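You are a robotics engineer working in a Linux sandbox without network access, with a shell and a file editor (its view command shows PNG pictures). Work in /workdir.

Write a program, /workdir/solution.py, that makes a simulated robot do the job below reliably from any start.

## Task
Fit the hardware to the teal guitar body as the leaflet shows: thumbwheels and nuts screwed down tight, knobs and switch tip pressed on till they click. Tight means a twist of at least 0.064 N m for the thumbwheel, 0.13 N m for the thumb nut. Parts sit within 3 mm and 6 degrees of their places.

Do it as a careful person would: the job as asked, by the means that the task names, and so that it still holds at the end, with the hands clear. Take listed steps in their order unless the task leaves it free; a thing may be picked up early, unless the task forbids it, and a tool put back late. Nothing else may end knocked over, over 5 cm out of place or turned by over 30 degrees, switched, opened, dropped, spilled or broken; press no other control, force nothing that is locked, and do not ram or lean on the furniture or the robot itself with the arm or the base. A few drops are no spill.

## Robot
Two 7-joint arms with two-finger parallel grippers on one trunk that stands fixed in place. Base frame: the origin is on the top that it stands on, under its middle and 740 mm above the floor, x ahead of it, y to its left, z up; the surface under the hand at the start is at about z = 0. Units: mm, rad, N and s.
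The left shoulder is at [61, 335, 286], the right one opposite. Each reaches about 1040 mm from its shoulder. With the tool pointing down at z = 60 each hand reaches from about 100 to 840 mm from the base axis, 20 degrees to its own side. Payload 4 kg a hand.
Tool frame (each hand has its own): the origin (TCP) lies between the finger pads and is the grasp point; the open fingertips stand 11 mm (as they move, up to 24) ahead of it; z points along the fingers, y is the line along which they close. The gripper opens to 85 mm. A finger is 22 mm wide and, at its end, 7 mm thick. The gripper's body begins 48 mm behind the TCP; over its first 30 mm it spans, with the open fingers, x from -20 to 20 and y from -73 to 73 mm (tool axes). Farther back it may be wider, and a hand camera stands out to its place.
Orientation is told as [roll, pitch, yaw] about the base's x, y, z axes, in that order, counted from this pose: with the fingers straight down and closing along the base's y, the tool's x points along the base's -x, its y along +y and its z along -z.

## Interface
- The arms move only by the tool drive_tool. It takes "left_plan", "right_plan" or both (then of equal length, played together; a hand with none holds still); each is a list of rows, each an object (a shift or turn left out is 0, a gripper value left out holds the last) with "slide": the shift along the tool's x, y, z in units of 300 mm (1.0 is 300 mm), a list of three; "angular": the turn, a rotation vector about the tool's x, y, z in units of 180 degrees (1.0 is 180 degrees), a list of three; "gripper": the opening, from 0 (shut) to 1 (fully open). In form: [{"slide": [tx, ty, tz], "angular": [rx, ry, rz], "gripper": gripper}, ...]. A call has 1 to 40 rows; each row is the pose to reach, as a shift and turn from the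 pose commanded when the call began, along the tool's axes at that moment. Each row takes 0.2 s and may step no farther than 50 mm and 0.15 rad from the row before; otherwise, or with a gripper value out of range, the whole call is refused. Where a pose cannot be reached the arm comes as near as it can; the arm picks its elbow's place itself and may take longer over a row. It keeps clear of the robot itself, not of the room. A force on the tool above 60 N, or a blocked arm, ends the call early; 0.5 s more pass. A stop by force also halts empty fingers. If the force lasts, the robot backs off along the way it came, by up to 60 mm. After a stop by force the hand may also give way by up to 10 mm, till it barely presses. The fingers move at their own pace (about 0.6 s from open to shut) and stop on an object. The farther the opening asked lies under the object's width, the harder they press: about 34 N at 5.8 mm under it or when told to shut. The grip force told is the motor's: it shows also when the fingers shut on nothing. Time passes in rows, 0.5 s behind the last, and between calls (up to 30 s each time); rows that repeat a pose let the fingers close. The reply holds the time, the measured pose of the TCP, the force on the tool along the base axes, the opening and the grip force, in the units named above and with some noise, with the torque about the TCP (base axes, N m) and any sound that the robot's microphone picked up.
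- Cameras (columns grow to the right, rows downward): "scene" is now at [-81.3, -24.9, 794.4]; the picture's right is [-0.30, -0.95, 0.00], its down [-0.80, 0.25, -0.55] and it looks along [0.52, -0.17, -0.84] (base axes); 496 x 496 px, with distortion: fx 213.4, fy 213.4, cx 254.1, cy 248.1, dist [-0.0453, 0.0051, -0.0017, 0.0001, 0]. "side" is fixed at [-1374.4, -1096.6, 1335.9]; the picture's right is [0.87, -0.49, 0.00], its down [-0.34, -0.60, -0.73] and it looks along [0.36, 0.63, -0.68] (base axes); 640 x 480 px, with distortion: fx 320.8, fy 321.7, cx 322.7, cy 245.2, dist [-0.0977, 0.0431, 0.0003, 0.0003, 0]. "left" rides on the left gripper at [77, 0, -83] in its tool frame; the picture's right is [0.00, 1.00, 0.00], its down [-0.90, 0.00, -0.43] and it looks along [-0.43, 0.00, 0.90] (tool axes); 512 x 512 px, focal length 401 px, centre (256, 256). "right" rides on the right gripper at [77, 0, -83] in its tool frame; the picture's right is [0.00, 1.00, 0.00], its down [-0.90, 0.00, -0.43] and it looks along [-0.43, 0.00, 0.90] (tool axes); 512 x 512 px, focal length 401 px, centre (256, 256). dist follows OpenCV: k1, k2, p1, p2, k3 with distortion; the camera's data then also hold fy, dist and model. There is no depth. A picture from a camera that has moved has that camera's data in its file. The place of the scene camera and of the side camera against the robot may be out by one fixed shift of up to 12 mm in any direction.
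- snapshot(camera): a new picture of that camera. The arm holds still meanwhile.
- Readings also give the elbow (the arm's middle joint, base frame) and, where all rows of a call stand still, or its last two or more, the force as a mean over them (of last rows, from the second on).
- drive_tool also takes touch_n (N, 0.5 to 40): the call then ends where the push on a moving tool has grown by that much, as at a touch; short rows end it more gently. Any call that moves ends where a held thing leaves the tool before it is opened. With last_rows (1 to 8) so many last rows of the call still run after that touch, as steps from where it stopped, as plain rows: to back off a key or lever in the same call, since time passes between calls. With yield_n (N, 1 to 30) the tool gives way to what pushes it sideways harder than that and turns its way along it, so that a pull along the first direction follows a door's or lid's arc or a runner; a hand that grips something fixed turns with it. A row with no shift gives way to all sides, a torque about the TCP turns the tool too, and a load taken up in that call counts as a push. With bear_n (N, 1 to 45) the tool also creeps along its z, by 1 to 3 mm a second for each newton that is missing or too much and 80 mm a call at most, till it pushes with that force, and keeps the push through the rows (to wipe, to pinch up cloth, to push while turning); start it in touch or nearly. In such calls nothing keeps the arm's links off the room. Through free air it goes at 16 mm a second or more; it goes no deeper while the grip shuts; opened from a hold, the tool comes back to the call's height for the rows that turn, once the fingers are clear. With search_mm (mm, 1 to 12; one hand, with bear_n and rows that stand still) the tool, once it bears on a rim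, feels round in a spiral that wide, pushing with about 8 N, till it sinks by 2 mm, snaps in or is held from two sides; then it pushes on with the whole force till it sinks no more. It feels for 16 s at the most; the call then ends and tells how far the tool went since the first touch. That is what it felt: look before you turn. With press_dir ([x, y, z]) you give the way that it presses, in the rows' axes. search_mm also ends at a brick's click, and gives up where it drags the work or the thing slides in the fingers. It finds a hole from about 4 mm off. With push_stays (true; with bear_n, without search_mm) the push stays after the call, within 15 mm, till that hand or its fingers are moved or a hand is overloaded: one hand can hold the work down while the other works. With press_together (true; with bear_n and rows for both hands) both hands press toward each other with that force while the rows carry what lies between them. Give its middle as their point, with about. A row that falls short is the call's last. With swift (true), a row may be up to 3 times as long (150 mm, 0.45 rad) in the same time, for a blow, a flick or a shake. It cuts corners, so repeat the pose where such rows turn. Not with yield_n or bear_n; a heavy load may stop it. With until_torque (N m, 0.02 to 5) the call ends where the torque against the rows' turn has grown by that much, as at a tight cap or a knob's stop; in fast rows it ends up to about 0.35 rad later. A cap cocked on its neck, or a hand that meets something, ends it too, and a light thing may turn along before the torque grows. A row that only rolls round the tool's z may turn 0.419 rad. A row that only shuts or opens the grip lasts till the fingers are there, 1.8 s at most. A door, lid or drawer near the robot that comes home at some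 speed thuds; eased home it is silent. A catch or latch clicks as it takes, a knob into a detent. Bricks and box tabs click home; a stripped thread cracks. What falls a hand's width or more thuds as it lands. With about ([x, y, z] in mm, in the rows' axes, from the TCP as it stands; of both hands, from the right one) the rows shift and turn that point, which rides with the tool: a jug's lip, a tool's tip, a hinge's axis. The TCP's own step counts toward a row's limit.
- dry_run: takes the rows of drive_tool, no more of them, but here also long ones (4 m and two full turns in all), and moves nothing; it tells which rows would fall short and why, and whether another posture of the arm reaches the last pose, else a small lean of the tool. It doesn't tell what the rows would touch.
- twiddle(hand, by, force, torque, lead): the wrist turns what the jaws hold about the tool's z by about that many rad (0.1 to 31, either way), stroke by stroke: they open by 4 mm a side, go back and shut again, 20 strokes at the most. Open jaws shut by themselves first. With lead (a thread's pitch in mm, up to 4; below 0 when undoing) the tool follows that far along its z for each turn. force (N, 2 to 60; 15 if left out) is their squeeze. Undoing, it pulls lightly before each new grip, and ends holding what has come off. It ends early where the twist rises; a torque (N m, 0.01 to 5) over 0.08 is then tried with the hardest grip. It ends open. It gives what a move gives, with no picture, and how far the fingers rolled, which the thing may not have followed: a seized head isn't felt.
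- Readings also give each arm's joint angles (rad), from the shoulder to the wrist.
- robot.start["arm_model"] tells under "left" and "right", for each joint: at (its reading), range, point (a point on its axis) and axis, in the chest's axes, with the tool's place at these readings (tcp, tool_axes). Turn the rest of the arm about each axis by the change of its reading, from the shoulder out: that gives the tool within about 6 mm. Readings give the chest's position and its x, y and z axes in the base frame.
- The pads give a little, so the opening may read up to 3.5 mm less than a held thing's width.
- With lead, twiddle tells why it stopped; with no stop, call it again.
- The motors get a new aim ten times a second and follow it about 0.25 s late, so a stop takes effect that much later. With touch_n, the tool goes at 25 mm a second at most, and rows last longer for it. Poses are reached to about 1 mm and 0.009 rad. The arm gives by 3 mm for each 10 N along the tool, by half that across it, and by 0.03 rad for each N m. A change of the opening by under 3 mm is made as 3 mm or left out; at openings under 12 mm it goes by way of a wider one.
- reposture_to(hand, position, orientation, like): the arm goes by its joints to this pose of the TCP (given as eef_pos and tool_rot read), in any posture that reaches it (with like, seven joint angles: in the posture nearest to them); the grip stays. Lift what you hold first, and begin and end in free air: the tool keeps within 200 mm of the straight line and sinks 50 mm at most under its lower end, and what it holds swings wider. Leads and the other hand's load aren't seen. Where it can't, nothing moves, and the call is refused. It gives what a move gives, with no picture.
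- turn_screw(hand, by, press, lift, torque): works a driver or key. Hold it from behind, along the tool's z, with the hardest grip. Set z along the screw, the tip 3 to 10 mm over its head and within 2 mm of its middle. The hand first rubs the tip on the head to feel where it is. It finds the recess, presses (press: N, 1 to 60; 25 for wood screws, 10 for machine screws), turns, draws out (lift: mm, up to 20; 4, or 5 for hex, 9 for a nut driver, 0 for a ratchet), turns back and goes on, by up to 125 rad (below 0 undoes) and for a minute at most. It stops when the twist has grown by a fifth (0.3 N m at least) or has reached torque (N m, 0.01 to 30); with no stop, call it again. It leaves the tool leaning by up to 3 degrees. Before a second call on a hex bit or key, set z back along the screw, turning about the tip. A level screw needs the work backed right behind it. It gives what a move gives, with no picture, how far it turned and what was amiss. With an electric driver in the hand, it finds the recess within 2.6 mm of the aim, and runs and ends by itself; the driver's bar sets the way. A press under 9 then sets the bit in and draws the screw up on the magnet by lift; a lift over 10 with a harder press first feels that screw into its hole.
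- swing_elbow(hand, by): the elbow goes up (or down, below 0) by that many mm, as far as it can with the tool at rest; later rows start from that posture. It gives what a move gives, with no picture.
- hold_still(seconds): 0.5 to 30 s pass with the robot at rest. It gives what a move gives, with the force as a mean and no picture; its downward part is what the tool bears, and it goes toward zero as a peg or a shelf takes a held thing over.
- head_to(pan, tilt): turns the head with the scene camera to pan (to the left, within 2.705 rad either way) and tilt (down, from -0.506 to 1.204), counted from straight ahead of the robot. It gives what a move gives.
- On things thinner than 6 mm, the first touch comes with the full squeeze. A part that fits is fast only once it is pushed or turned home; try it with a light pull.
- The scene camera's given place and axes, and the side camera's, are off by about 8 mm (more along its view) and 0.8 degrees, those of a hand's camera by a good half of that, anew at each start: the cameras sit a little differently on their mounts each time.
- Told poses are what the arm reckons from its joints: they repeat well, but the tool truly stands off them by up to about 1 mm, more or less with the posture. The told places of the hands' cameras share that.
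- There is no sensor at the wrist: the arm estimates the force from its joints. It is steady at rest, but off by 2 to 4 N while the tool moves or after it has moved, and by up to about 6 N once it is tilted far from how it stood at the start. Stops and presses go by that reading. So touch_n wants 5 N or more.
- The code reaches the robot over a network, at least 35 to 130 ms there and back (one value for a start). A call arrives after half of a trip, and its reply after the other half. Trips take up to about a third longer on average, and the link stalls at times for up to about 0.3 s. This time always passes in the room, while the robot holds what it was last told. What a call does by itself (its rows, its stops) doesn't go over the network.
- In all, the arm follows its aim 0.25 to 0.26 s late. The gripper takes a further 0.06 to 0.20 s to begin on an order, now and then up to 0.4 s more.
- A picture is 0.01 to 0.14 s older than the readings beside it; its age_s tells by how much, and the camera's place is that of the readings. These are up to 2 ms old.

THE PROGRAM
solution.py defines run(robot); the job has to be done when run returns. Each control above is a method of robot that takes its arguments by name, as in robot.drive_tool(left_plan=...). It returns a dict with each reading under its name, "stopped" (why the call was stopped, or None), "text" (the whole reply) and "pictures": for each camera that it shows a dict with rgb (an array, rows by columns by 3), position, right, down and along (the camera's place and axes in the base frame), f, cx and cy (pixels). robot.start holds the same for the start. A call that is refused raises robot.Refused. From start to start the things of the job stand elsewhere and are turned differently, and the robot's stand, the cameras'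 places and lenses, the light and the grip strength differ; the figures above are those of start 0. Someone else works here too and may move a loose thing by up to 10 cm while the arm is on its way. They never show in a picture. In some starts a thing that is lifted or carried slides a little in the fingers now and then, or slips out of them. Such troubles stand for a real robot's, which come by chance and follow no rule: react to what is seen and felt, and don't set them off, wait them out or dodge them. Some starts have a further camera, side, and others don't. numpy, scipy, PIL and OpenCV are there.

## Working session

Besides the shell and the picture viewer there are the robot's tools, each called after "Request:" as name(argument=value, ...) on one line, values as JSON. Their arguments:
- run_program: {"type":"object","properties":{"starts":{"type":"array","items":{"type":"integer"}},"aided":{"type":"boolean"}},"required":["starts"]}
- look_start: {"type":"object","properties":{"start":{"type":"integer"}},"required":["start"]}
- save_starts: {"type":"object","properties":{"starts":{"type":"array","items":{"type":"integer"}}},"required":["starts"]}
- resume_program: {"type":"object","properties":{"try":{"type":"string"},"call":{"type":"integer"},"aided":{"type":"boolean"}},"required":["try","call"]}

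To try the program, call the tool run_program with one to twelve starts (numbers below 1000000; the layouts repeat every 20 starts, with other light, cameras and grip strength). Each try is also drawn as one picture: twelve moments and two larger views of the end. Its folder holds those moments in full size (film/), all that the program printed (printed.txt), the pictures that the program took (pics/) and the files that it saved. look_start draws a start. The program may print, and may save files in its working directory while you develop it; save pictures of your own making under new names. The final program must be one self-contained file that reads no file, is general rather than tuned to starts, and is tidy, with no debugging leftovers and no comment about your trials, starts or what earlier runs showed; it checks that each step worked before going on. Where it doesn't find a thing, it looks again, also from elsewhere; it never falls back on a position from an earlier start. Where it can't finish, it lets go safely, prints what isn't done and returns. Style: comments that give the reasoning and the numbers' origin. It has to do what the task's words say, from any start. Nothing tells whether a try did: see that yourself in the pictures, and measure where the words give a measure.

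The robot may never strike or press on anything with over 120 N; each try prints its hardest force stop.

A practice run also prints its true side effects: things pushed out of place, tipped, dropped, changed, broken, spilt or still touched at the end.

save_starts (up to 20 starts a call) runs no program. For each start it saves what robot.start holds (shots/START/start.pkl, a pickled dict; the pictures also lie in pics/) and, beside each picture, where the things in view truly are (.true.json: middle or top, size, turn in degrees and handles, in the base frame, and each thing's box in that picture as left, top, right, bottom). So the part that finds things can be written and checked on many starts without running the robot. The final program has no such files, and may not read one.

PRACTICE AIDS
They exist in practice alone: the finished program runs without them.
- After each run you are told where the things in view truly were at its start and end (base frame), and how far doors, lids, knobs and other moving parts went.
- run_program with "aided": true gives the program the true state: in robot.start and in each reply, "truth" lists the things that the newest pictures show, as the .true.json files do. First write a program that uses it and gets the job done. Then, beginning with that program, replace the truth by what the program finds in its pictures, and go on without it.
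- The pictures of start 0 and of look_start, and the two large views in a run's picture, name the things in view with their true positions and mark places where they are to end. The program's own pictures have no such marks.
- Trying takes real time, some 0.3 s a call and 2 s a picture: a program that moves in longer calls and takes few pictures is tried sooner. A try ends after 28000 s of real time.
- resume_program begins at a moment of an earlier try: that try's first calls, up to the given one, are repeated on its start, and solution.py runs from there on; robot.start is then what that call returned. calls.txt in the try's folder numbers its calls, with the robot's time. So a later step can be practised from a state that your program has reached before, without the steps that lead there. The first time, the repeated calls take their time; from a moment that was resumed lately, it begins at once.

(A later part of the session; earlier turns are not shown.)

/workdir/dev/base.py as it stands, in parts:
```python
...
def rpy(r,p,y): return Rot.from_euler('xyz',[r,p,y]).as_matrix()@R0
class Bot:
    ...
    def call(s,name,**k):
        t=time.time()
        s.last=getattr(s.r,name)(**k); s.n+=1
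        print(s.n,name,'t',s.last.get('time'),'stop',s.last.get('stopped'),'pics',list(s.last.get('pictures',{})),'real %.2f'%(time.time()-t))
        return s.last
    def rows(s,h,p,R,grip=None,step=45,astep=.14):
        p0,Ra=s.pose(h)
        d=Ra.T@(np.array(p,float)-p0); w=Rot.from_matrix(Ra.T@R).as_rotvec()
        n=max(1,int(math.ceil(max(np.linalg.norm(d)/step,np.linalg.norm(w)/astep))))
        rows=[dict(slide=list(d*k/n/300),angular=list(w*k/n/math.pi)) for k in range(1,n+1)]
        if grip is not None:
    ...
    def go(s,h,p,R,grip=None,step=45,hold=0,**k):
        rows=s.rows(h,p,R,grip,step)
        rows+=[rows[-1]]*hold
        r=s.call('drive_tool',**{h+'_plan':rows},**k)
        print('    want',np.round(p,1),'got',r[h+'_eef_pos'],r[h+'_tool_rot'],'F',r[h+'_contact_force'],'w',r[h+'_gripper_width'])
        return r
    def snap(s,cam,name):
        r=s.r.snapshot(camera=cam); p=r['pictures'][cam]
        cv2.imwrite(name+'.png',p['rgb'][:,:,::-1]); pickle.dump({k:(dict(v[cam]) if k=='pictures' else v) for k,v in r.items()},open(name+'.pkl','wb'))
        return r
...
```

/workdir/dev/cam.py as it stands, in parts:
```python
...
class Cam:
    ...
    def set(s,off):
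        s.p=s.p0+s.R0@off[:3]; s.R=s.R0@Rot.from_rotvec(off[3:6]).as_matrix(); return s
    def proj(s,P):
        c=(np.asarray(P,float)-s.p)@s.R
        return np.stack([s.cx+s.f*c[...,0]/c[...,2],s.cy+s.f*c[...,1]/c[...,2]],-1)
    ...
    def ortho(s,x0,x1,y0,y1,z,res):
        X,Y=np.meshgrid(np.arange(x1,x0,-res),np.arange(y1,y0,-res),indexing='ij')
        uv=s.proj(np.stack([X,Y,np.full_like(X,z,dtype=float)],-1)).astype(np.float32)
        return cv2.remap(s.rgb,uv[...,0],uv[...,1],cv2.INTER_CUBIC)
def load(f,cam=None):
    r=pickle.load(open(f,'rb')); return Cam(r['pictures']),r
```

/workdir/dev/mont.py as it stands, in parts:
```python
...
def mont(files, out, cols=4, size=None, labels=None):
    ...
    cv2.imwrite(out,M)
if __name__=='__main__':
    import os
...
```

View /workdir/dev/v/a.png

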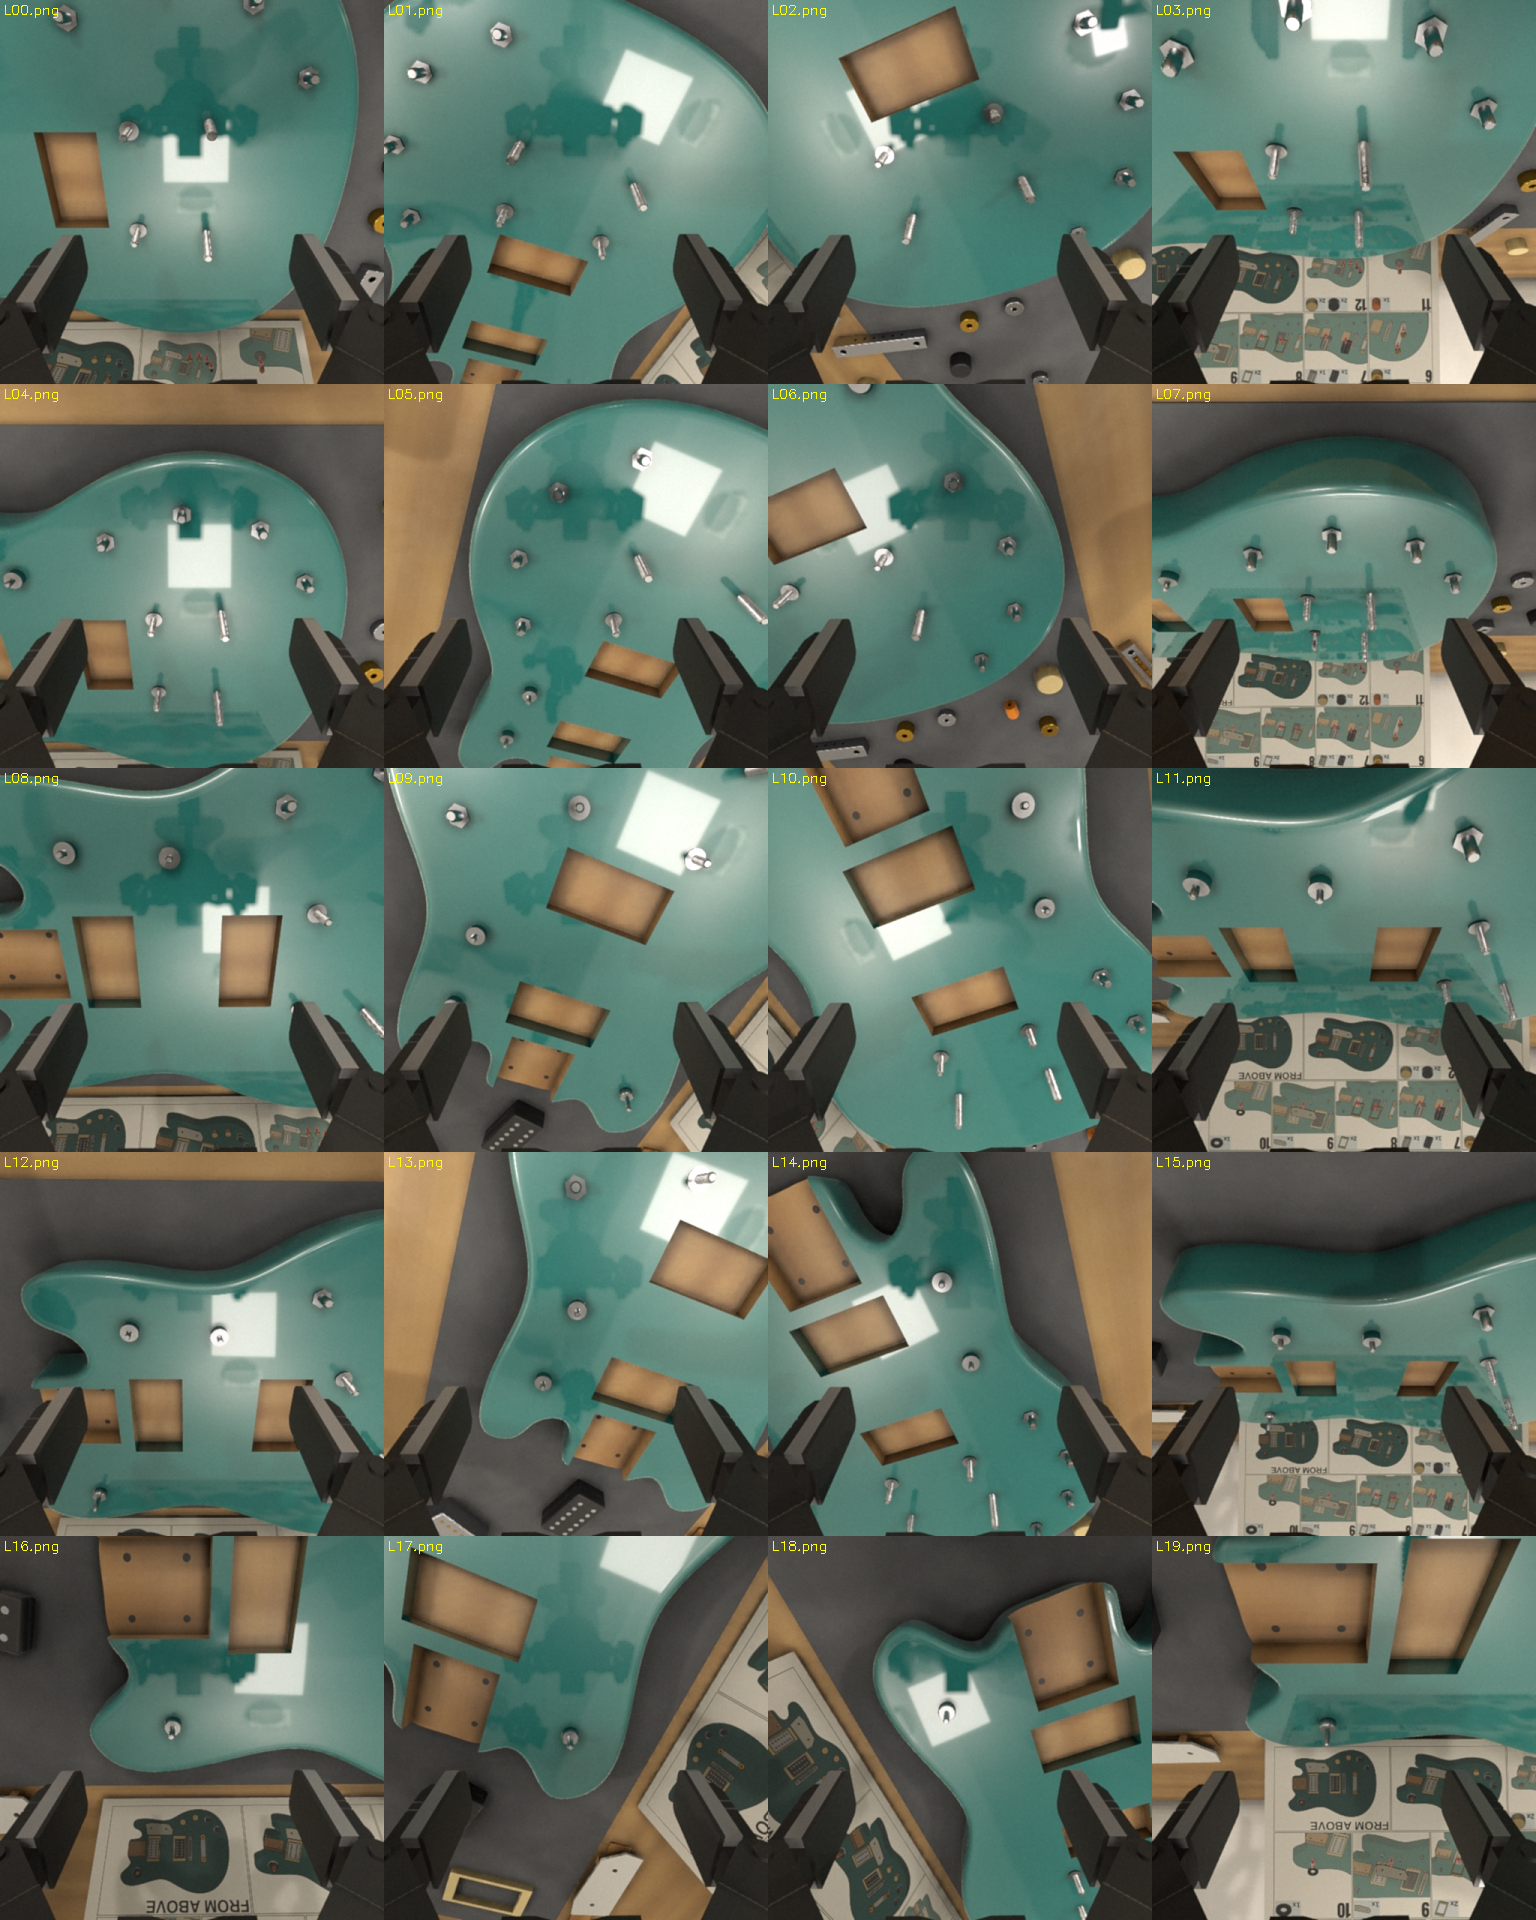

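```bash
cd /workdir; python3 - <<'E'
import sys; sys.path.insert(0,'dev')
from cam import *; from mont import *
ims=[]
for f in ('002_start0/body_all','003_start0/L04'):
    c,r=load(f'runs/{f}.pkl')
    o=c.ortho(180,520,-320,120,47,.5)[:,:,::-1].copy()
    for x in range(200,520,20):
        cv2.line(o,(0,(520-x)*2),(8,(520-x)*2),(0,255,255),1); cv2.putText(o,str(x),(10,(520-x)*2+4),0,.35,(0,255,255),1)
    for y in range(-300,120,20):
        cv2.line(o,((120-y)*2,0),((120-y)*2,8),(0,255,255),1); cv2.putText(o,str(y),((120-y)*2-12,20),0,.35,(0,255,255),1)
    ims.append(o)
print({k:v for k,v in r.items() if k!='pictures'},{k:v for k,v in r['pictures'].items() if k!='rgb'})
mont(ims,'dev/v/a.png',2)
E
```

```text
{'stopped': None, 'text': 'taken', 'taken': ''} {'position': array([183.7, -21.1, 226.6]), 'right': array([-5.0e-04,  1.0e+00, -1.2e-03]), 'down': array([0.9008, 0.001 , 0.4344]), 'along': array([ 4.344e-01, -9.000e-04, -9.008e-01]), 'f': 401.2, 'cx': 256.0, 'cy': 256.0, 'age_s': 0.044}
```

View /workdir/dev/v/a.png

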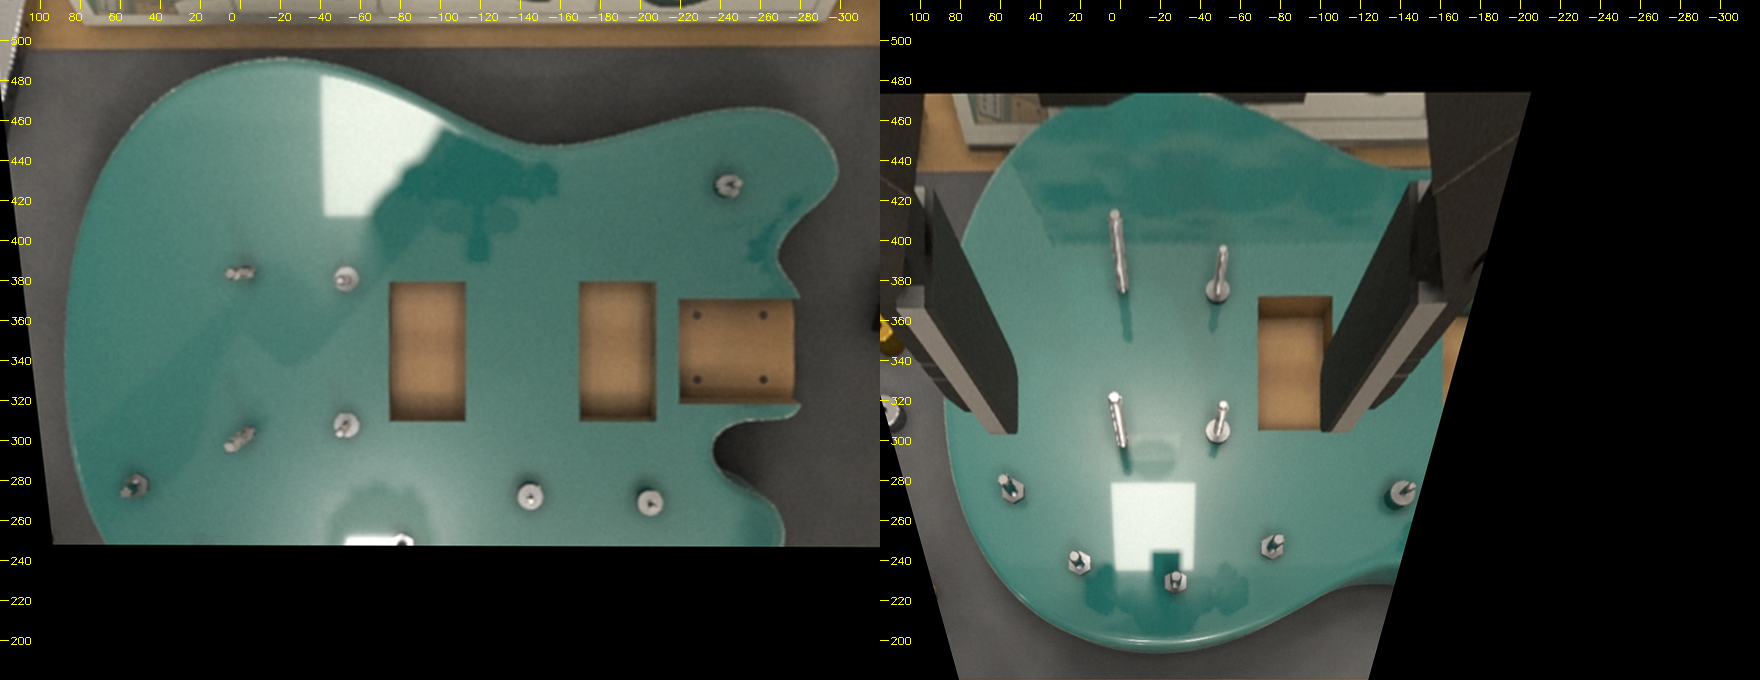

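```bash
cd /workdir; cat > dev/ba0.py <<'E'
import sys; sys.path.insert(0,'dev')
from cam import *; from mont import *
from scipy.optimize import least_squares
from scipy import ndimage as ni
files=[f'runs/003_start0/L{k:02d}.pkl' for k in range(20)]+[f'runs/002_start0/body_{k}.pkl' for k in ('all',0,1,2)]
cams=[load(f)[0] for f in files]
# fingers mask (open)
fm=np.zeros((512,512),np.uint8)
cv2.fillPoly(fm,[np.array([[0,370],[55,305],[120,305],[125,370],[90,512],[0,512]]),np.array([[512,370],[440,305],[380,305],[378,370],[420,512],[512,512]])],1)
fm[:4]=1;fm[-12:]=1;fm[:,:4]=1;fm[:,-4:]=1
def segs(g):
    w,l,d,pu,pw=g
    S=[]
    for cu in (0,d):
        c=[(cu-w/2,-l/2),(cu+w/2,-l/2),(cu+w/2,l/2),(cu-w/2,l/2)]
        S+=[(c[i],c[(i+1)%4]) for i in range(4)]
    S+=[((pu,-pw/2),(pu+45,-pw/2)),((pu+45,pw/2),(pu,pw/2)),((pu,pw/2),(pu,-pw/2))]
    return np.array(S)
ts=np.linspace(.08,.92,15)
def pts(g):
    S=segs(g); P=S[:,0,None]+(S[:,1]-S[:,0])[:,None]*ts[None,:,None]
    T=np.repeat((S[:,1]-S[:,0])[:,None],len(ts),1); T=T/np.linalg.norm(T,axis=-1,keepdims=True)
    return P.reshape(-1,2),T.reshape(-1,2)
def world(b,P,h=0):
    c,s=np.cos(b[3]),np.sin(b[3]); P=np.asarray(P,float)
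    return np.stack([b[0]+c*P[...,0]-s*P[...,1],b[1]+s*P[...,0]+c*P[...,1],b[2]+h+0*P[...,0]],-1)
def measure(c,b,g,rng):
    P,T=pts(g); uv=c.proj(world(b,P)); t=c.proj(world(b,P+T*.1))-uv; t/=np.linalg.norm(t,axis=1,keepdims=True)
    n=np.stack([t[:,1],-t[:,0]],1)
    out=c.proj(world(b,P+np.stack([T[:,1],-T[:,0]],1)))-uv
    n*=np.sign((n*out).sum(1))[:,None]
    s=np.arange(-rng-1,rng+1.01,.25)
    im=c.rgb.astype(np.float32)
    prof=0
    for k in (-1,0,1):
        q=(uv[:,None]+n[:,None]*s[None,:,None]+k*t[:,None]).astype(np.float32)
        prof=prof+cv2.remap(im,q[...,0],q[...,1],cv2.INTER_CUBIC,borderMode=cv2.BORDER_REPLICATE)/3
    d=prof[:,8:]-prof[:,:-8]
    sc=np.maximum(d[...,1]+d[...,2]*1.0-d[...,0]*1.0,0)
    k=sc.argmax(1); ok=(k>0)&(k<sc.shape[1]-1); k=np.clip(k,1,sc.shape[1]-2); i=np.arange(len(k))
    a,m,z=sc[i,k-1],sc[i,k],sc[i,k+1]; off=s[4:-4][k]+.25*.5*(a-z)/np.minimum(a-2*m+z,-1e-6)
    ui=np.clip(np.round(uv).astype(int),0,511)
    ok&=(m>25)&(fm[ui[:,1],ui[:,0]]==0)
    return np.flatnonzero(ok),(uv+n*off[:,None])[ok],n[ok]
if __name__=='__main__':
  x=np.r_[np.zeros(6),348,-97,46,-np.pi/2,40,72,98,129,55,0,0]
  for rng in (25,20,12,8,4,3,2):
    M=[measure(c.set(x[:6]),x[6:10],x[10:15],rng) for c in cams]
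    def res(x):
        P,T=pts(x[10:15]); W=world(x[6:10],P); r=[]
        for c,(i,uv,n) in zip(cams,M): r.append(((c.set(x[:6]).proj(W[i])+x[15:17]*0-uv)*n).sum(1))
        return np.concatenate(r)
    o=least_squares(res,x,loss='cauchy',f_scale=rng/4,x_scale='jac'); x=o.x
    print(rng,len(o.fun),np.median(np.abs(o.fun)),np.round(x[:3],2),np.round(np.degrees(x[3:6]),2),np.round(x[6:9],2),np.degrees(x[9]).round(2),x[10:15].round(2))
  np.save('dev/ba0.npy',x)
  # per picture translation
  P,T=pts(x[10:15]); W=world(x[6:10],P)
  for f,c,(i,uv,n) in zip(files,cams,M):
    if len(i)<30: continue
    c.set(x[:6])
    o=least_squares(lambda d:((c.proj(W[i]+d)-uv)*n).sum(1),np.zeros(3),loss='cauchy',f_scale=.3)
    print(f[-10:],len(i),o.x.round(2),np.median(np.abs(o.fun)).round(3))
E
python3 dev/ba0.py
```

```text
25 2366 0.2208744749655003 [ 0.38  2.91 -6.2 ] [-0.54  0.51  0.21] [348.73 -88.79  45.33] -90.01 [ 39.29  71.1   96.99 128.07  53.73]
20 2749 0.2078553806922388 [ 0.36  2.89 -6.15] [-0.54  0.52  0.22] [348.69 -88.74  45.3 ] -90.03 [ 39.31  71.21  97.01 128.11  53.67]
12 2734 0.2086264256212184 [ 0.32  2.91 -6.22] [-0.54  0.52  0.21] [348.7  -88.73  45.36] -90.03 [ 39.3   71.19  97.01 128.12  53.69]
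8 2749 0.2091564217390809 [ 0.34  2.88 -6.14] [-0.54  0.52  0.22] [348.69 -88.73  45.3 ] -90.03 [ 39.3   71.2   97.01 128.11  53.67]
4 2734 0.20667290158993118 [ 0.3  2.9 -6.2] [-0.54  0.53  0.21] [348.7  -88.73  45.35] -90.03 [ 39.3   71.18  97.01 128.13  53.68]
3 2749 0.20579924481321688 [ 0.31  2.87 -6.13] [-0.54  0.53  0.21] [348.69 -88.73  45.28] -90.03 [ 39.29  71.2   97.01 128.12  53.66]
2 2734 0.2021738195517599 [ 0.28  2.89 -6.18] [-0.54  0.53  0.21] [348.7  -88.73  45.32] -90.02 [ 39.29  71.18  97.02 128.13  53.66]
t0/L00.pkl 60 [ 0.01 -0.2   0.08] 0.048
t0/L01.pkl 146 [0.23 0.3  0.3 ] 0.11
t0/L02.pkl 60 [ 0.04  0.01 -0.15] 0.076
t0/L03.pkl 60 [ 0.39 -0.   -0.25] 0.077
t0/L04.pkl 42 [ 0.07  0.11 -0.26] 0.054
t0/L05.pkl 108 [-0.38  0.16  0.32] 0.099
t0/L06.pkl 40 [ 0.16 -0.03 -0.59] 0.052
t0/L07.pkl 78 [ 0.45  0.18 -0.33] 0.086
t0/L08.pkl 152 [ 0.11  0.16 -0.05] 0.087
t0/L09.pkl 165 [ 0.03  0.14 -0.02] 0.094
t0/L10.pkl 156 [ 0.03 -0.   -0.24] 0.09
t0/L11.pkl 161 [ 0.32  0.21 -0.05] 0.113
t0/L12.pkl 132 [ 0.05 -0.18 -0.19] 0.073
t0/L13.pkl 139 [0.02 0.05 0.23] 0.113
t0/L14.pkl 156 [ 0.2   0.26 -0.52] 0.079
t0/L15.pkl 155 [0.11 0.21 0.08] 0.153
t0/L16.pkl 71 [-0.05 -0.2   0.24] 0.1
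t0/L17.pkl 105 [-0.12 -0.03  0.25] 0.071
t0/L18.pkl 103 [ 0.27 -0.21  0.5 ] 0.095
t0/L19.pkl 90 [-0.05  0.05 -0.04] 0.086
dy_all.pkl 165 [ 0.02 -0.02  0.12] 0.099
body_0.pkl 60 [-0.3  -0.39 -0.39] 0.089
body_1.pkl 165 [-0.09 -0.41 -0.24] 0.086
body_2.pkl 165 [ 0.11 -0.22  0.23] 0.089
```

```bash
cd /workdir; cat > dev/posts0.py <<'E'
import sys; sys.path.insert(0,'dev')
from ba0 import *
x=np.load('dev/ba0.npy'); b=x[6:10]
P,T=pts(x[10:15]); W=world(b,P)
for c in cams:
    c.set(x[:6]); i,uv,n=measure(c,b,x[10:15],3)
    o=least_squares(lambda d:((c.proj(W[i]+d)-uv)*n).sum(1),np.zeros(3),loss='cauchy',f_scale=.3); c.p=c.p-o.x
    im=c.rgb.astype(np.float32); c.teal=((im[...,1]-im[...,0])/(im.sum(2)/3+20)).astype(np.float32)
posts={'bp0':(-41,-37),'bp1':(-41,37),'st0':(-88,-41),'st1':(-88,41),'k0':(-16,-101),'k1':(-65,-119),'k2':(-113,-109),'k3':(-147,-70),'pg0':(50,-73),'pg1':(111,-76),'sw':(152,83)}
if __name__=='__main__':
  rows=[]
  for name,(u,v) in posts.items():
    tiles=[]
    views=[]
    for c in cams:
        uv=c.proj(world(b,np.array([u,v]),8))
        if 20<uv[0]<492 and 20<uv[1]<480 and not fm[int(uv[1]),int(uv[0])]:
            d=world(b,np.array([u,v]),8)-c.p; views.append((np.arccos(-d[2]/np.linalg.norm(d)),np.linalg.norm(d),c))
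    views=sorted([w for w in views if w[1]<260],key=lambda w:-w[0])
    sel=views[:3]+views[-2:]
    for ang,dist,c in sel:
        # billboard through the axis
        d=world(b,np.array([u,v]))-c.p; h=np.array([-d[1],d[0],0]); h/=np.linalg.norm(h)
        if ang>.5:
            A,Z=np.meshgrid(np.arange(-12,12,.15),np.arange(36,-10,-.15))
            Q=world(b,np.array([u,v]))+A[...,None]*h+Z[...,None]*np.array([0,0,1.])
        else:
            A,Z=np.meshgrid(np.arange(-12,12,.15),np.arange(23,-23,-.15))
            Q=world(b,np.stack([u+A,v+Z],-1),0)
        q=c.proj(Q).astype(np.float32); t=cv2.remap(c.rgb,q[...,0],q[...,1],cv2.INTER_CUBIC)[:,:,::-1].copy()
        if ang>.5:
            for z in range(0,35,5): cv2.line(t,(0,int((36-z)/.15)),(12,int((36-z)/.15)),(0,255,255),1)
        cv2.line(t,(80,0),(80,10),(0,255,255),1)
        cv2.putText(t,f'{name} {np.degrees(ang):.0f}',(3,300),0,.45,(0,255,255),1)
        tiles.append(t)
    rows.append(tiles)
  sel=[0,2,4,5,8,10]
  mont([t for k in sel for t in rows[k]],'dev/v/a.png',10)
E
python3 dev/posts0.py
```

```text
(no output)
```

View /workdir/dev/v/a.png

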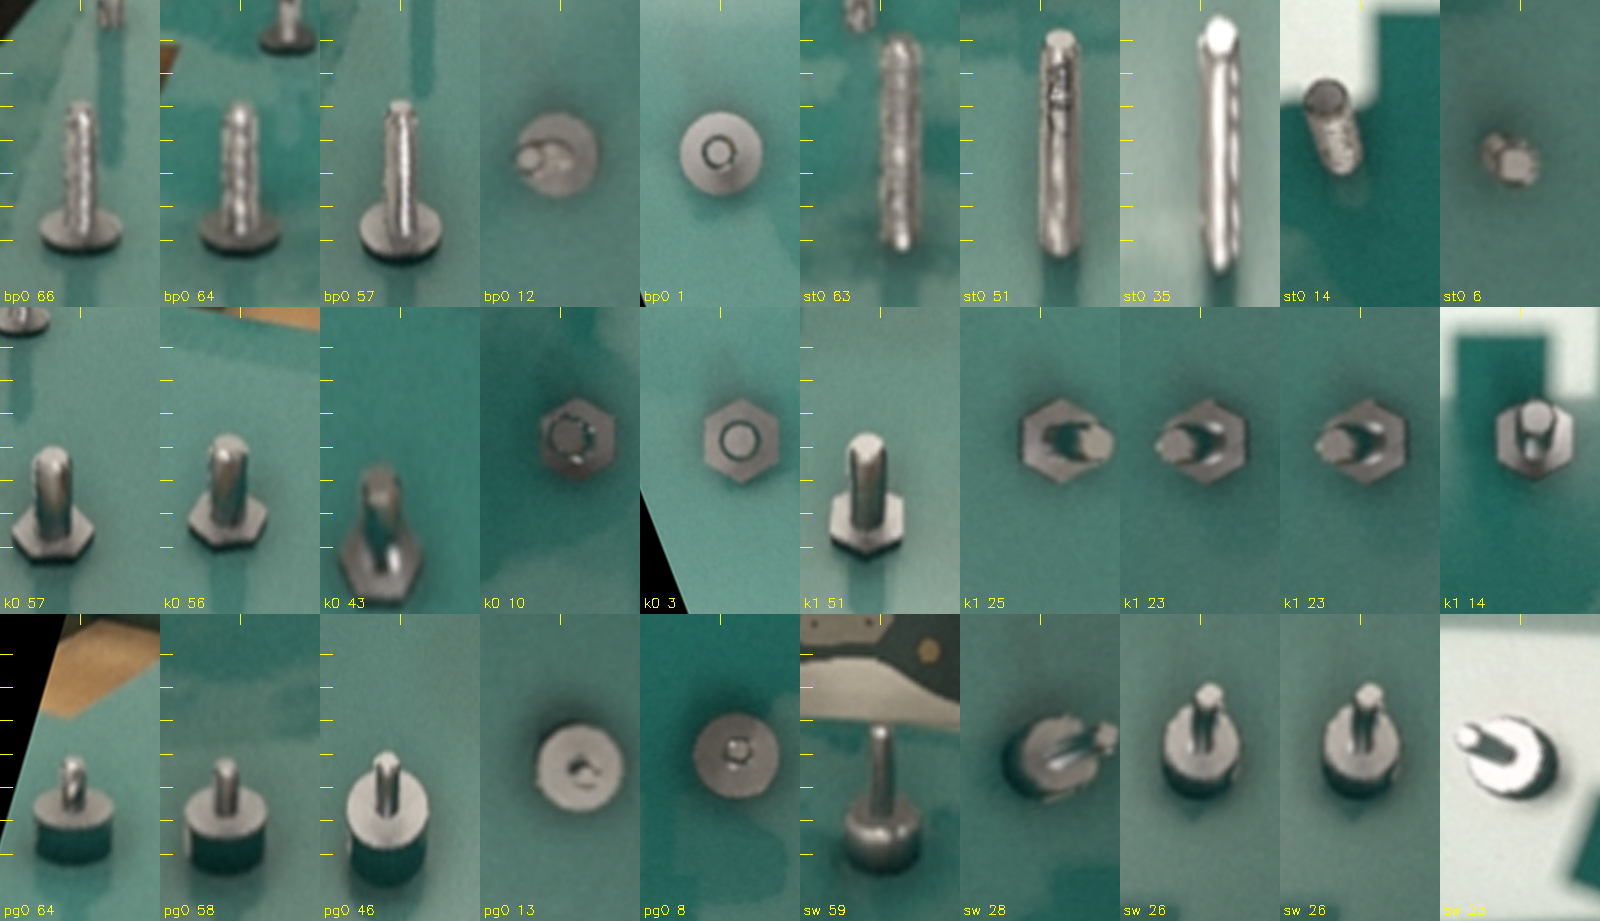

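```bash
cd /workdir; cat > dev/posts1.py <<'E'
import sys; sys.path.insert(0,'dev')
from posts0 import *
def edges(c,Pw,Tw,Nw,rng):
    uv=c.proj(Pw); t=c.proj(Pw+Tw*.1)-uv; t/=np.linalg.norm(t,axis=1,keepdims=True)
    n=np.stack([t[:,1],-t[:,0]],1); n*=np.sign((n*(c.proj(Pw+Nw*.1)-uv)).sum(1))[:,None]
    s=np.arange(-rng-1,rng+1.01,.25); q=(uv[:,None]+n[:,None]*s[None,:,None]).astype(np.float32)
    prof=cv2.remap(c.rgb.astype(np.float32),q[...,0],q[...,1],cv2.INTER_CUBIC,borderMode=cv2.BORDER_REPLICATE)
    d=prof[:,8:]-prof[:,:-8]; sc=np.maximum(d[...,1]-d[...,0],0)
    k=sc.argmax(1); ok=(k>0)&(k<sc.shape[1]-1); k=np.clip(k,1,sc.shape[1]-2); i=np.arange(len(k))
    a,m,z=sc[i,k-1],sc[i,k],sc[i,k+1]; off=s[4:-4][k]+.25*.5*(a-z)/np.minimum(a-2*m+z,-1e-6)
    ui=np.clip(np.round(uv).astype(int),0,511); ok&=(m>12)&(fm[ui[:,1],ui[:,0]]==0)
    return np.flatnonzero(ok),(uv+n*off[:,None])[ok],n[ok]
A=np.linspace(0,2*np.pi,36,endpoint=False); E=np.stack([np.cos(A),np.sin(A),0*A],1); Tn=np.stack([-np.sin(A),np.cos(A),0*A],1)
init={'bp0':(-41,-37,2,6),'bp1':(-41,37,2,6),'k0':(-13,-101,2,5.8),'k1':(-62,-119,2,5.8),'k2':(-110,-109,2,5.8),'k3':(-145,-72,2,5.8),'pg0':(52,-73,6,6),'pg1':(112,-76,6,6),'sw':(152,83,5,6),
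 'st0top':(-91,-41,30,2.5),'st1top':(-91,41,30,2.5),'bp0top':(-41,-37,20,2),'bp1top':(-41,37,20,2),'k0top':(-13,-101,14,2.5),'k1top':(-62,-119,14,2.5),'k2top':(-110,-109,14,2.5),'k3top':(-145,-72,14,2.5),'pg0top':(52,-73,14,1.5),'pg1top':(112,-76,14,1.5),'swtop':(152,83,24,1.5)}
got={}
for name,p in init.items():
    p=np.array(p,float)
    if name.endswith('top') and name[:-3] in got: p[:2]=got[name[:-3]][:2]
    circ=lambda p: world(b,p[:2],p[2])+p[3]*E
    for rng in ((6,5,4,3,2,2) if not name.endswith('top') else (4,3,2,2)):
        M=[]
        for c in cams:
            d=world(b,p[:2],p[2])-c.p
            if np.linalg.norm(d)>270: continue
            i,uv,n=edges(c,circ(p),Tn,E,rng)
            far=(E[i]@d/np.linalg.norm(d))>-.15
            M.append((c,i[far],uv[far],n[far]))
        o=least_squares(lambda p:np.concatenate([((c.proj(circ(p)[i])-uv)*n).sum(1) for c,i,uv,n in M]),p,loss='cauchy',f_scale=rng/4); p=o.x
    got[name]=p; print(name,p.round(2),len(o.fun),np.median(np.abs(o.fun)).round(2))
E
python3 dev/posts1.py
```

```text
bp0 [-40.94 -37.01   2.21   6.18] 308 0.19
bp1 [-41.02  36.97   1.99   6.27] 111 0.25
k0 [-12.91 -98.01   2.23   5.84] 313 0.43
k1 [ -62.9  -115.99    2.      5.97] 102 0.46
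k2 [-110.66 -109.17    2.42    4.06] 56 0.55
k3 [-147.97  -68.07    1.91    5.96] 142 0.39
pg0 [ 52.02 -71.99   6.08   6.27] 226 0.17
pg1 [111.97 -74.95   5.98   6.3 ] 178 0.22
sw [151.83  83.74   5.68   5.65] 48 0.35
st0top [-91.   -41.08  29.45   2.76] 220 0.34
st1top [-90.95  41.02  29.48   2.68] 132 0.32
bp0top [-40.83 -37.17  19.66   2.18] 312 0.33
bp1top [-40.99  36.92  19.54   2.19] 177 0.29
k0top [-12.94 -98.08  13.21   2.28] 294 0.28
k1top [ -62.98 -116.12   12.99    2.52] 149 0.3
k2top [-112.94 -106.26   13.07    2.46] 138 0.35
k3top [-147.93  -68.44   13.04    2.66] 119 0.3
pg0top [ 51.73 -73.06  12.94   2.48] 129 0.45
pg1top [112.37 -73.78  11.75   1.97] 64 0.43
swtop [152.18  84.26  17.88   1.83] 70 0.26
```

```bash
cd /workdir; python3 - <<'E'
import re
s=open('dev/base.py').read()
s=s.replace("""        t=time.time()
        s.last=getattr(s.r,name)(**k); s.n+=1
        print(s.n,name,'t',s.last.get('time'),'stop',s.last.get('stopped'),'pics',list(s.last.get('pictures',{})),'real %.2f'%(time.time()-t))
        return s.last""","""        s.last=getattr(s.r,name)(**k); s.n+=1
        known=('time','left_','right_','chest','head pan')
        extra=[l for l in s.last['text'].split('\\n') if not l.startswith(known) and 'joints allow' not in l]
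        print(s.n,name,'t',s.last.get('time'),'stop',s.last.get('stopped'),extra or '')
        return s.last
    def show(s,h):
        r=s.last; print('      ',r[h+'_eef_pos'],r[h+'_tool_rot'],'F',r[h+'_contact_force'],'M',r[h+'_moment'],'w',r[h+'_gripper_width'],r[h+'_grip_force'],r[h+'_joint angles'])""")
s=s.replace("""        print('    want',np.round(p,1),'got',r[h+'_eef_pos'],r[h+'_tool_rot'],'F',r[h+'_contact_force'],'w',r[h+'_gripper_width'])""","""        print('    want',np.round(p,1)); s.show(h)""")
open('dev/base.py','w').write(s)
E
cat > dev/ex3.py <<'E'
def run(robot):
    b=Bot(robot); h='left'
    D=rpy(0,0,0)
    b.go(h,[380,-20,130],D)
    for i in range(2): b.call('hold_still',seconds=1); b.show(h)
    def rel(d,n=1,**k):
        b.call('drive_tool',left_plan=[dict(slide=[v/300 for v in d])]*n,**k); print('  rel',d,n); b.show(h)
    rel([0,0,0]); rel([0,0,0],4)
    for d in ([.3,0,0],[.3,0,0],[0,.3,0],[0,.3,0],[-.6,-.6,0],[2,0,0],[-2,0,0],[0,0,10],[0,0,-10],[0,0,10],[0,0,-10],[30,0,0],[-30,0,0],[0,30,0],[0,-30,0]):
        rel(d)
    for d in ([30,0,0],[-30,0,0],[0,30,0],[0,-30,0]):
        rel(d,6)
    for w in (85,60,48,38,25,19,12,0):
        b.call('drive_tool',left_plan=[dict(gripper=w/85)]); b.show(h); b.snap(h,f'W{w:02d}')
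    b.go(h,[440,-20,80],D)
    b.go(h,[440,-20,60],D,step=2,touch_n=5)
    b.call('hold_still',seconds=1); b.show(h)
    rel([0,0,0],3)
    rel([0,0,-1],3);rel([0,0,-1],3);rel([0,0,-1],3)
    b.go(h,[440,-20,80],D)
    b.go(h,[440,-20,60],D,step=5,touch_n=5)
    b.call('hold_still',seconds=1); b.show(h)
    b.go(h,[440,-20,73],D)
    rel([0,0,0],8,bear_n=8)
    b.call('hold_still',seconds=1); b.show(h)
    rel([0,0,-20])
    b.go(h,[350,150,150],D)
    for tgt,R in (([140,172,30],D),([350,150,30],D),([350,150,30],rpy(0,0,-1.5)),([30,100,30],D),([900,100,30],D)):
        r=robot.dry_run(left_plan=b.rows(h,tgt,R,step=100)); print(r)
    print(robot.dry_run(right_plan=b.rows('right',[15,270,30],D,step=100)))
    print(robot.dry_run(right_plan=b.rows('right',[140,172,30],D,step=1000)))
E
cat dev/base.py dev/ex3.py > solution.py
```

```text
(no output)
```

Request:
run_program(starts=[0])

```text
start 0: the program ran to its end; ended at 56 s after 62 calls; force stops 0; side effects: none; picture: runs/004_start0/film.png
truly, at the start (base frame, mm): tailpiece spacer middle [461.0, 319.0, 6.0], turned -39.0 degrees; guitar bridge middle [140.0, 172.0, 7.0], turned 22.0 degrees; tailpiece middle [505.0, 156.0, 8.0], turned -102.0 degrees; neck pickup middle [247.0, -450.0, 13.0], turned 56.0 degrees; pickup ring middle [276.0, -547.0, 6.0], turned -90.0 degrees; bridge pickup middle [363.0, -374.0, 13.0], turned -17.0 degrees; pickup ring middle [425.0, -483.0, 6.0], turned 90.0 degrees; pickguard middle [540.0, -419.0, 14.0], turned -88.0 degrees; switch ring middle [543.0, -520.0, 14.0], turned -88.0 degrees; thumbwheel middle [352.0, 159.0, 6.0], turned -35.0 degrees; thumbwheel middle [357.0, 286.0, 6.0], turned 158.0 degrees; thumb nut middle [252.0, 211.0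, 8.0], turned -153.0 degrees; thumb nut middle [402.0, 160.0, 8.0], turned -138.0 degrees; volume knob middle [236.0, 141.0, 10.0], turned 156.0 degrees; volume knob middle [561.0, 224.0, 8.0], turned 147.0 degrees; tone knob middle [67.0, 224.0, 8.0], turned 11.0 degrees
truly, at the end (base frame, mm): guitar bridge middle [140.0, 172.0, 7.0], turned 22.0 degrees; tailpiece middle [505.0, 156.0, 8.0], turned -102.0 degrees; neck pickup middle [247.0, -450.0, 13.0], turned 56.0 degrees; pickup ring middle [276.0, -547.0, 6.0], turned -90.0 degrees; bridge pickup middle [363.0, -374.0, 13.0], turned -17.0 degrees; pickup ring middle [425.0, -483.0, 6.0], turned 90.0 degrees; pickguard middle [540.0, -419.0, 14.0], turned -88.0 degrees; switch ring middle [543.0, -520.0, 14.0], turned -88.0 degrees; thumb nut middle [252.0, 211.0, 8.0], turned -153.0 degrees; volume knob middle [236.0, 141.0, 10.0], turned 156.0 degrees; tone knob middle [67.0, 224.0, 8.0], turned 11.0 degrees; guitar body middle [349.0, -99.0, 39.0], turned -90.0 degrees; new power valve middle [347.0, 400.0, 45.0], turned -90.0 degrees; new rectifier valve middle [411.0, 400.0, 49.0], turned -90.0 degrees; new power valve middle [283.0, 400.0, 45.0], turned -90.0 degrees; valve holder middle [347.0, 400.0, 8.0], turned -90.0 degrees
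91, -0.394, 1.555, 0.365, 0.869, 2.108]
44 drive_tool t 51.5 stop None 
  rel [0, 0, 0] 8
       [440.7, -20.3, 69.7] [0.0, 0.0, 0.0] F [-1.7, 1.5, 7.8] M [0.07, -0.12, 0.02] w 0.0 24.0 [0.508, 0.796, -0.393, 1.559, 0.368, 0.862, 2.105]
45 hold_still t 53.1 stop None 
       [440.7, -20.3, 69.7] [0.0, 0.0, 0.0] F [-1.7, 1.5, 7.8] M [0.08, -0.12, 0.01] w 0.0 23.9 [0.508, 0.796, -0.393, 1.559, 0.368, 0.862, 2.105]
46 drive_tool t 53.9 stop None 
  rel [0, 0, -20] 1
       [440.4, -19.7, 86.6] [0.0, 0.0, 0.0] F [-1.7, -0.6, -0.4] M [0.18, -0.33, -0.07] w 0.0 24.4 [0.499, 0.77, -0.407, 1.548, 0.36, 0.899, 2.112]
47 drive_tool t 55.7 stop None 
    want [350 150 150]
       [349.7, 150.5, 149.7] [-0.002, -0.002, 0.0] F [0.9, 0.1, 0.0] M [0.04, 0.08, -0.02] w 0.0 24.4 [0.126, 0.356, -0.539, 2.07, 0.257, 0.778, 2.32]
{'stopped': None, 'text': 'left hand would fall short: row 3 (row 3: joint 4 at its end (1 is at the shoulder); short by 76.0 mm and 0.0 rad; no clear posture reaches the last pose from here; it does with the tool turned by [0.192, 0.192, 0.0] rad about the base axes)', 'left hand would fall short': 'row 3 (row 3: joint 4 at its end (1 is at the shoulder); short by 76.0 mm and 0.0 rad; no clear posture reaches the last pose from here; it does with the tool turned by [0.192, 0.192, 0.0] rad about the base axes)', 'pictures': {}}
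{'stopped': None, 'text': 'every row is in reach', 'every row is in reach': '', 'pictures': {}}
{'stopped': None, 'text': 'every row is in reach', 'every row is in reach': '', 'pictures': {}}
{'stopped': None, 'text': 'every row is in reach', 'every row is in reach': '', 'pictures': {}}
{'stopped': None, 'text': 'left hand would fall short: row 5, 6 (row 5: joint 4 at its end (1 is at the shoulder); short by 51.0 mm and 0.0 rad; no clear posture reaches the last pose from here)', 'left hand would fall short': 'row 5, 6 (row 5: joint 4 at its end (1 is at the shoulder); short by 51.0 mm and 0.0 rad; no clear posture reaches the last pose from here)', 'pictures': {}}
{'stopped': None, 'text': "right hand would fall short: row 8, 9 (row 8: the arm would meet the robot's body; short by 4.0 mm and 0.0 rad; no clear posture reaches the last pose from here)", 'right hand would fall short': "row 8, 9 (row 8: the arm would meet the robot's body; short by 4.0 mm and 0.0 rad; no clear posture reaches the last pose from here)", 'pictures': {}}
{'stopped': None, 'text': 'every row is in reach', 'every row is in reach': '', 'pictures': {}}
```

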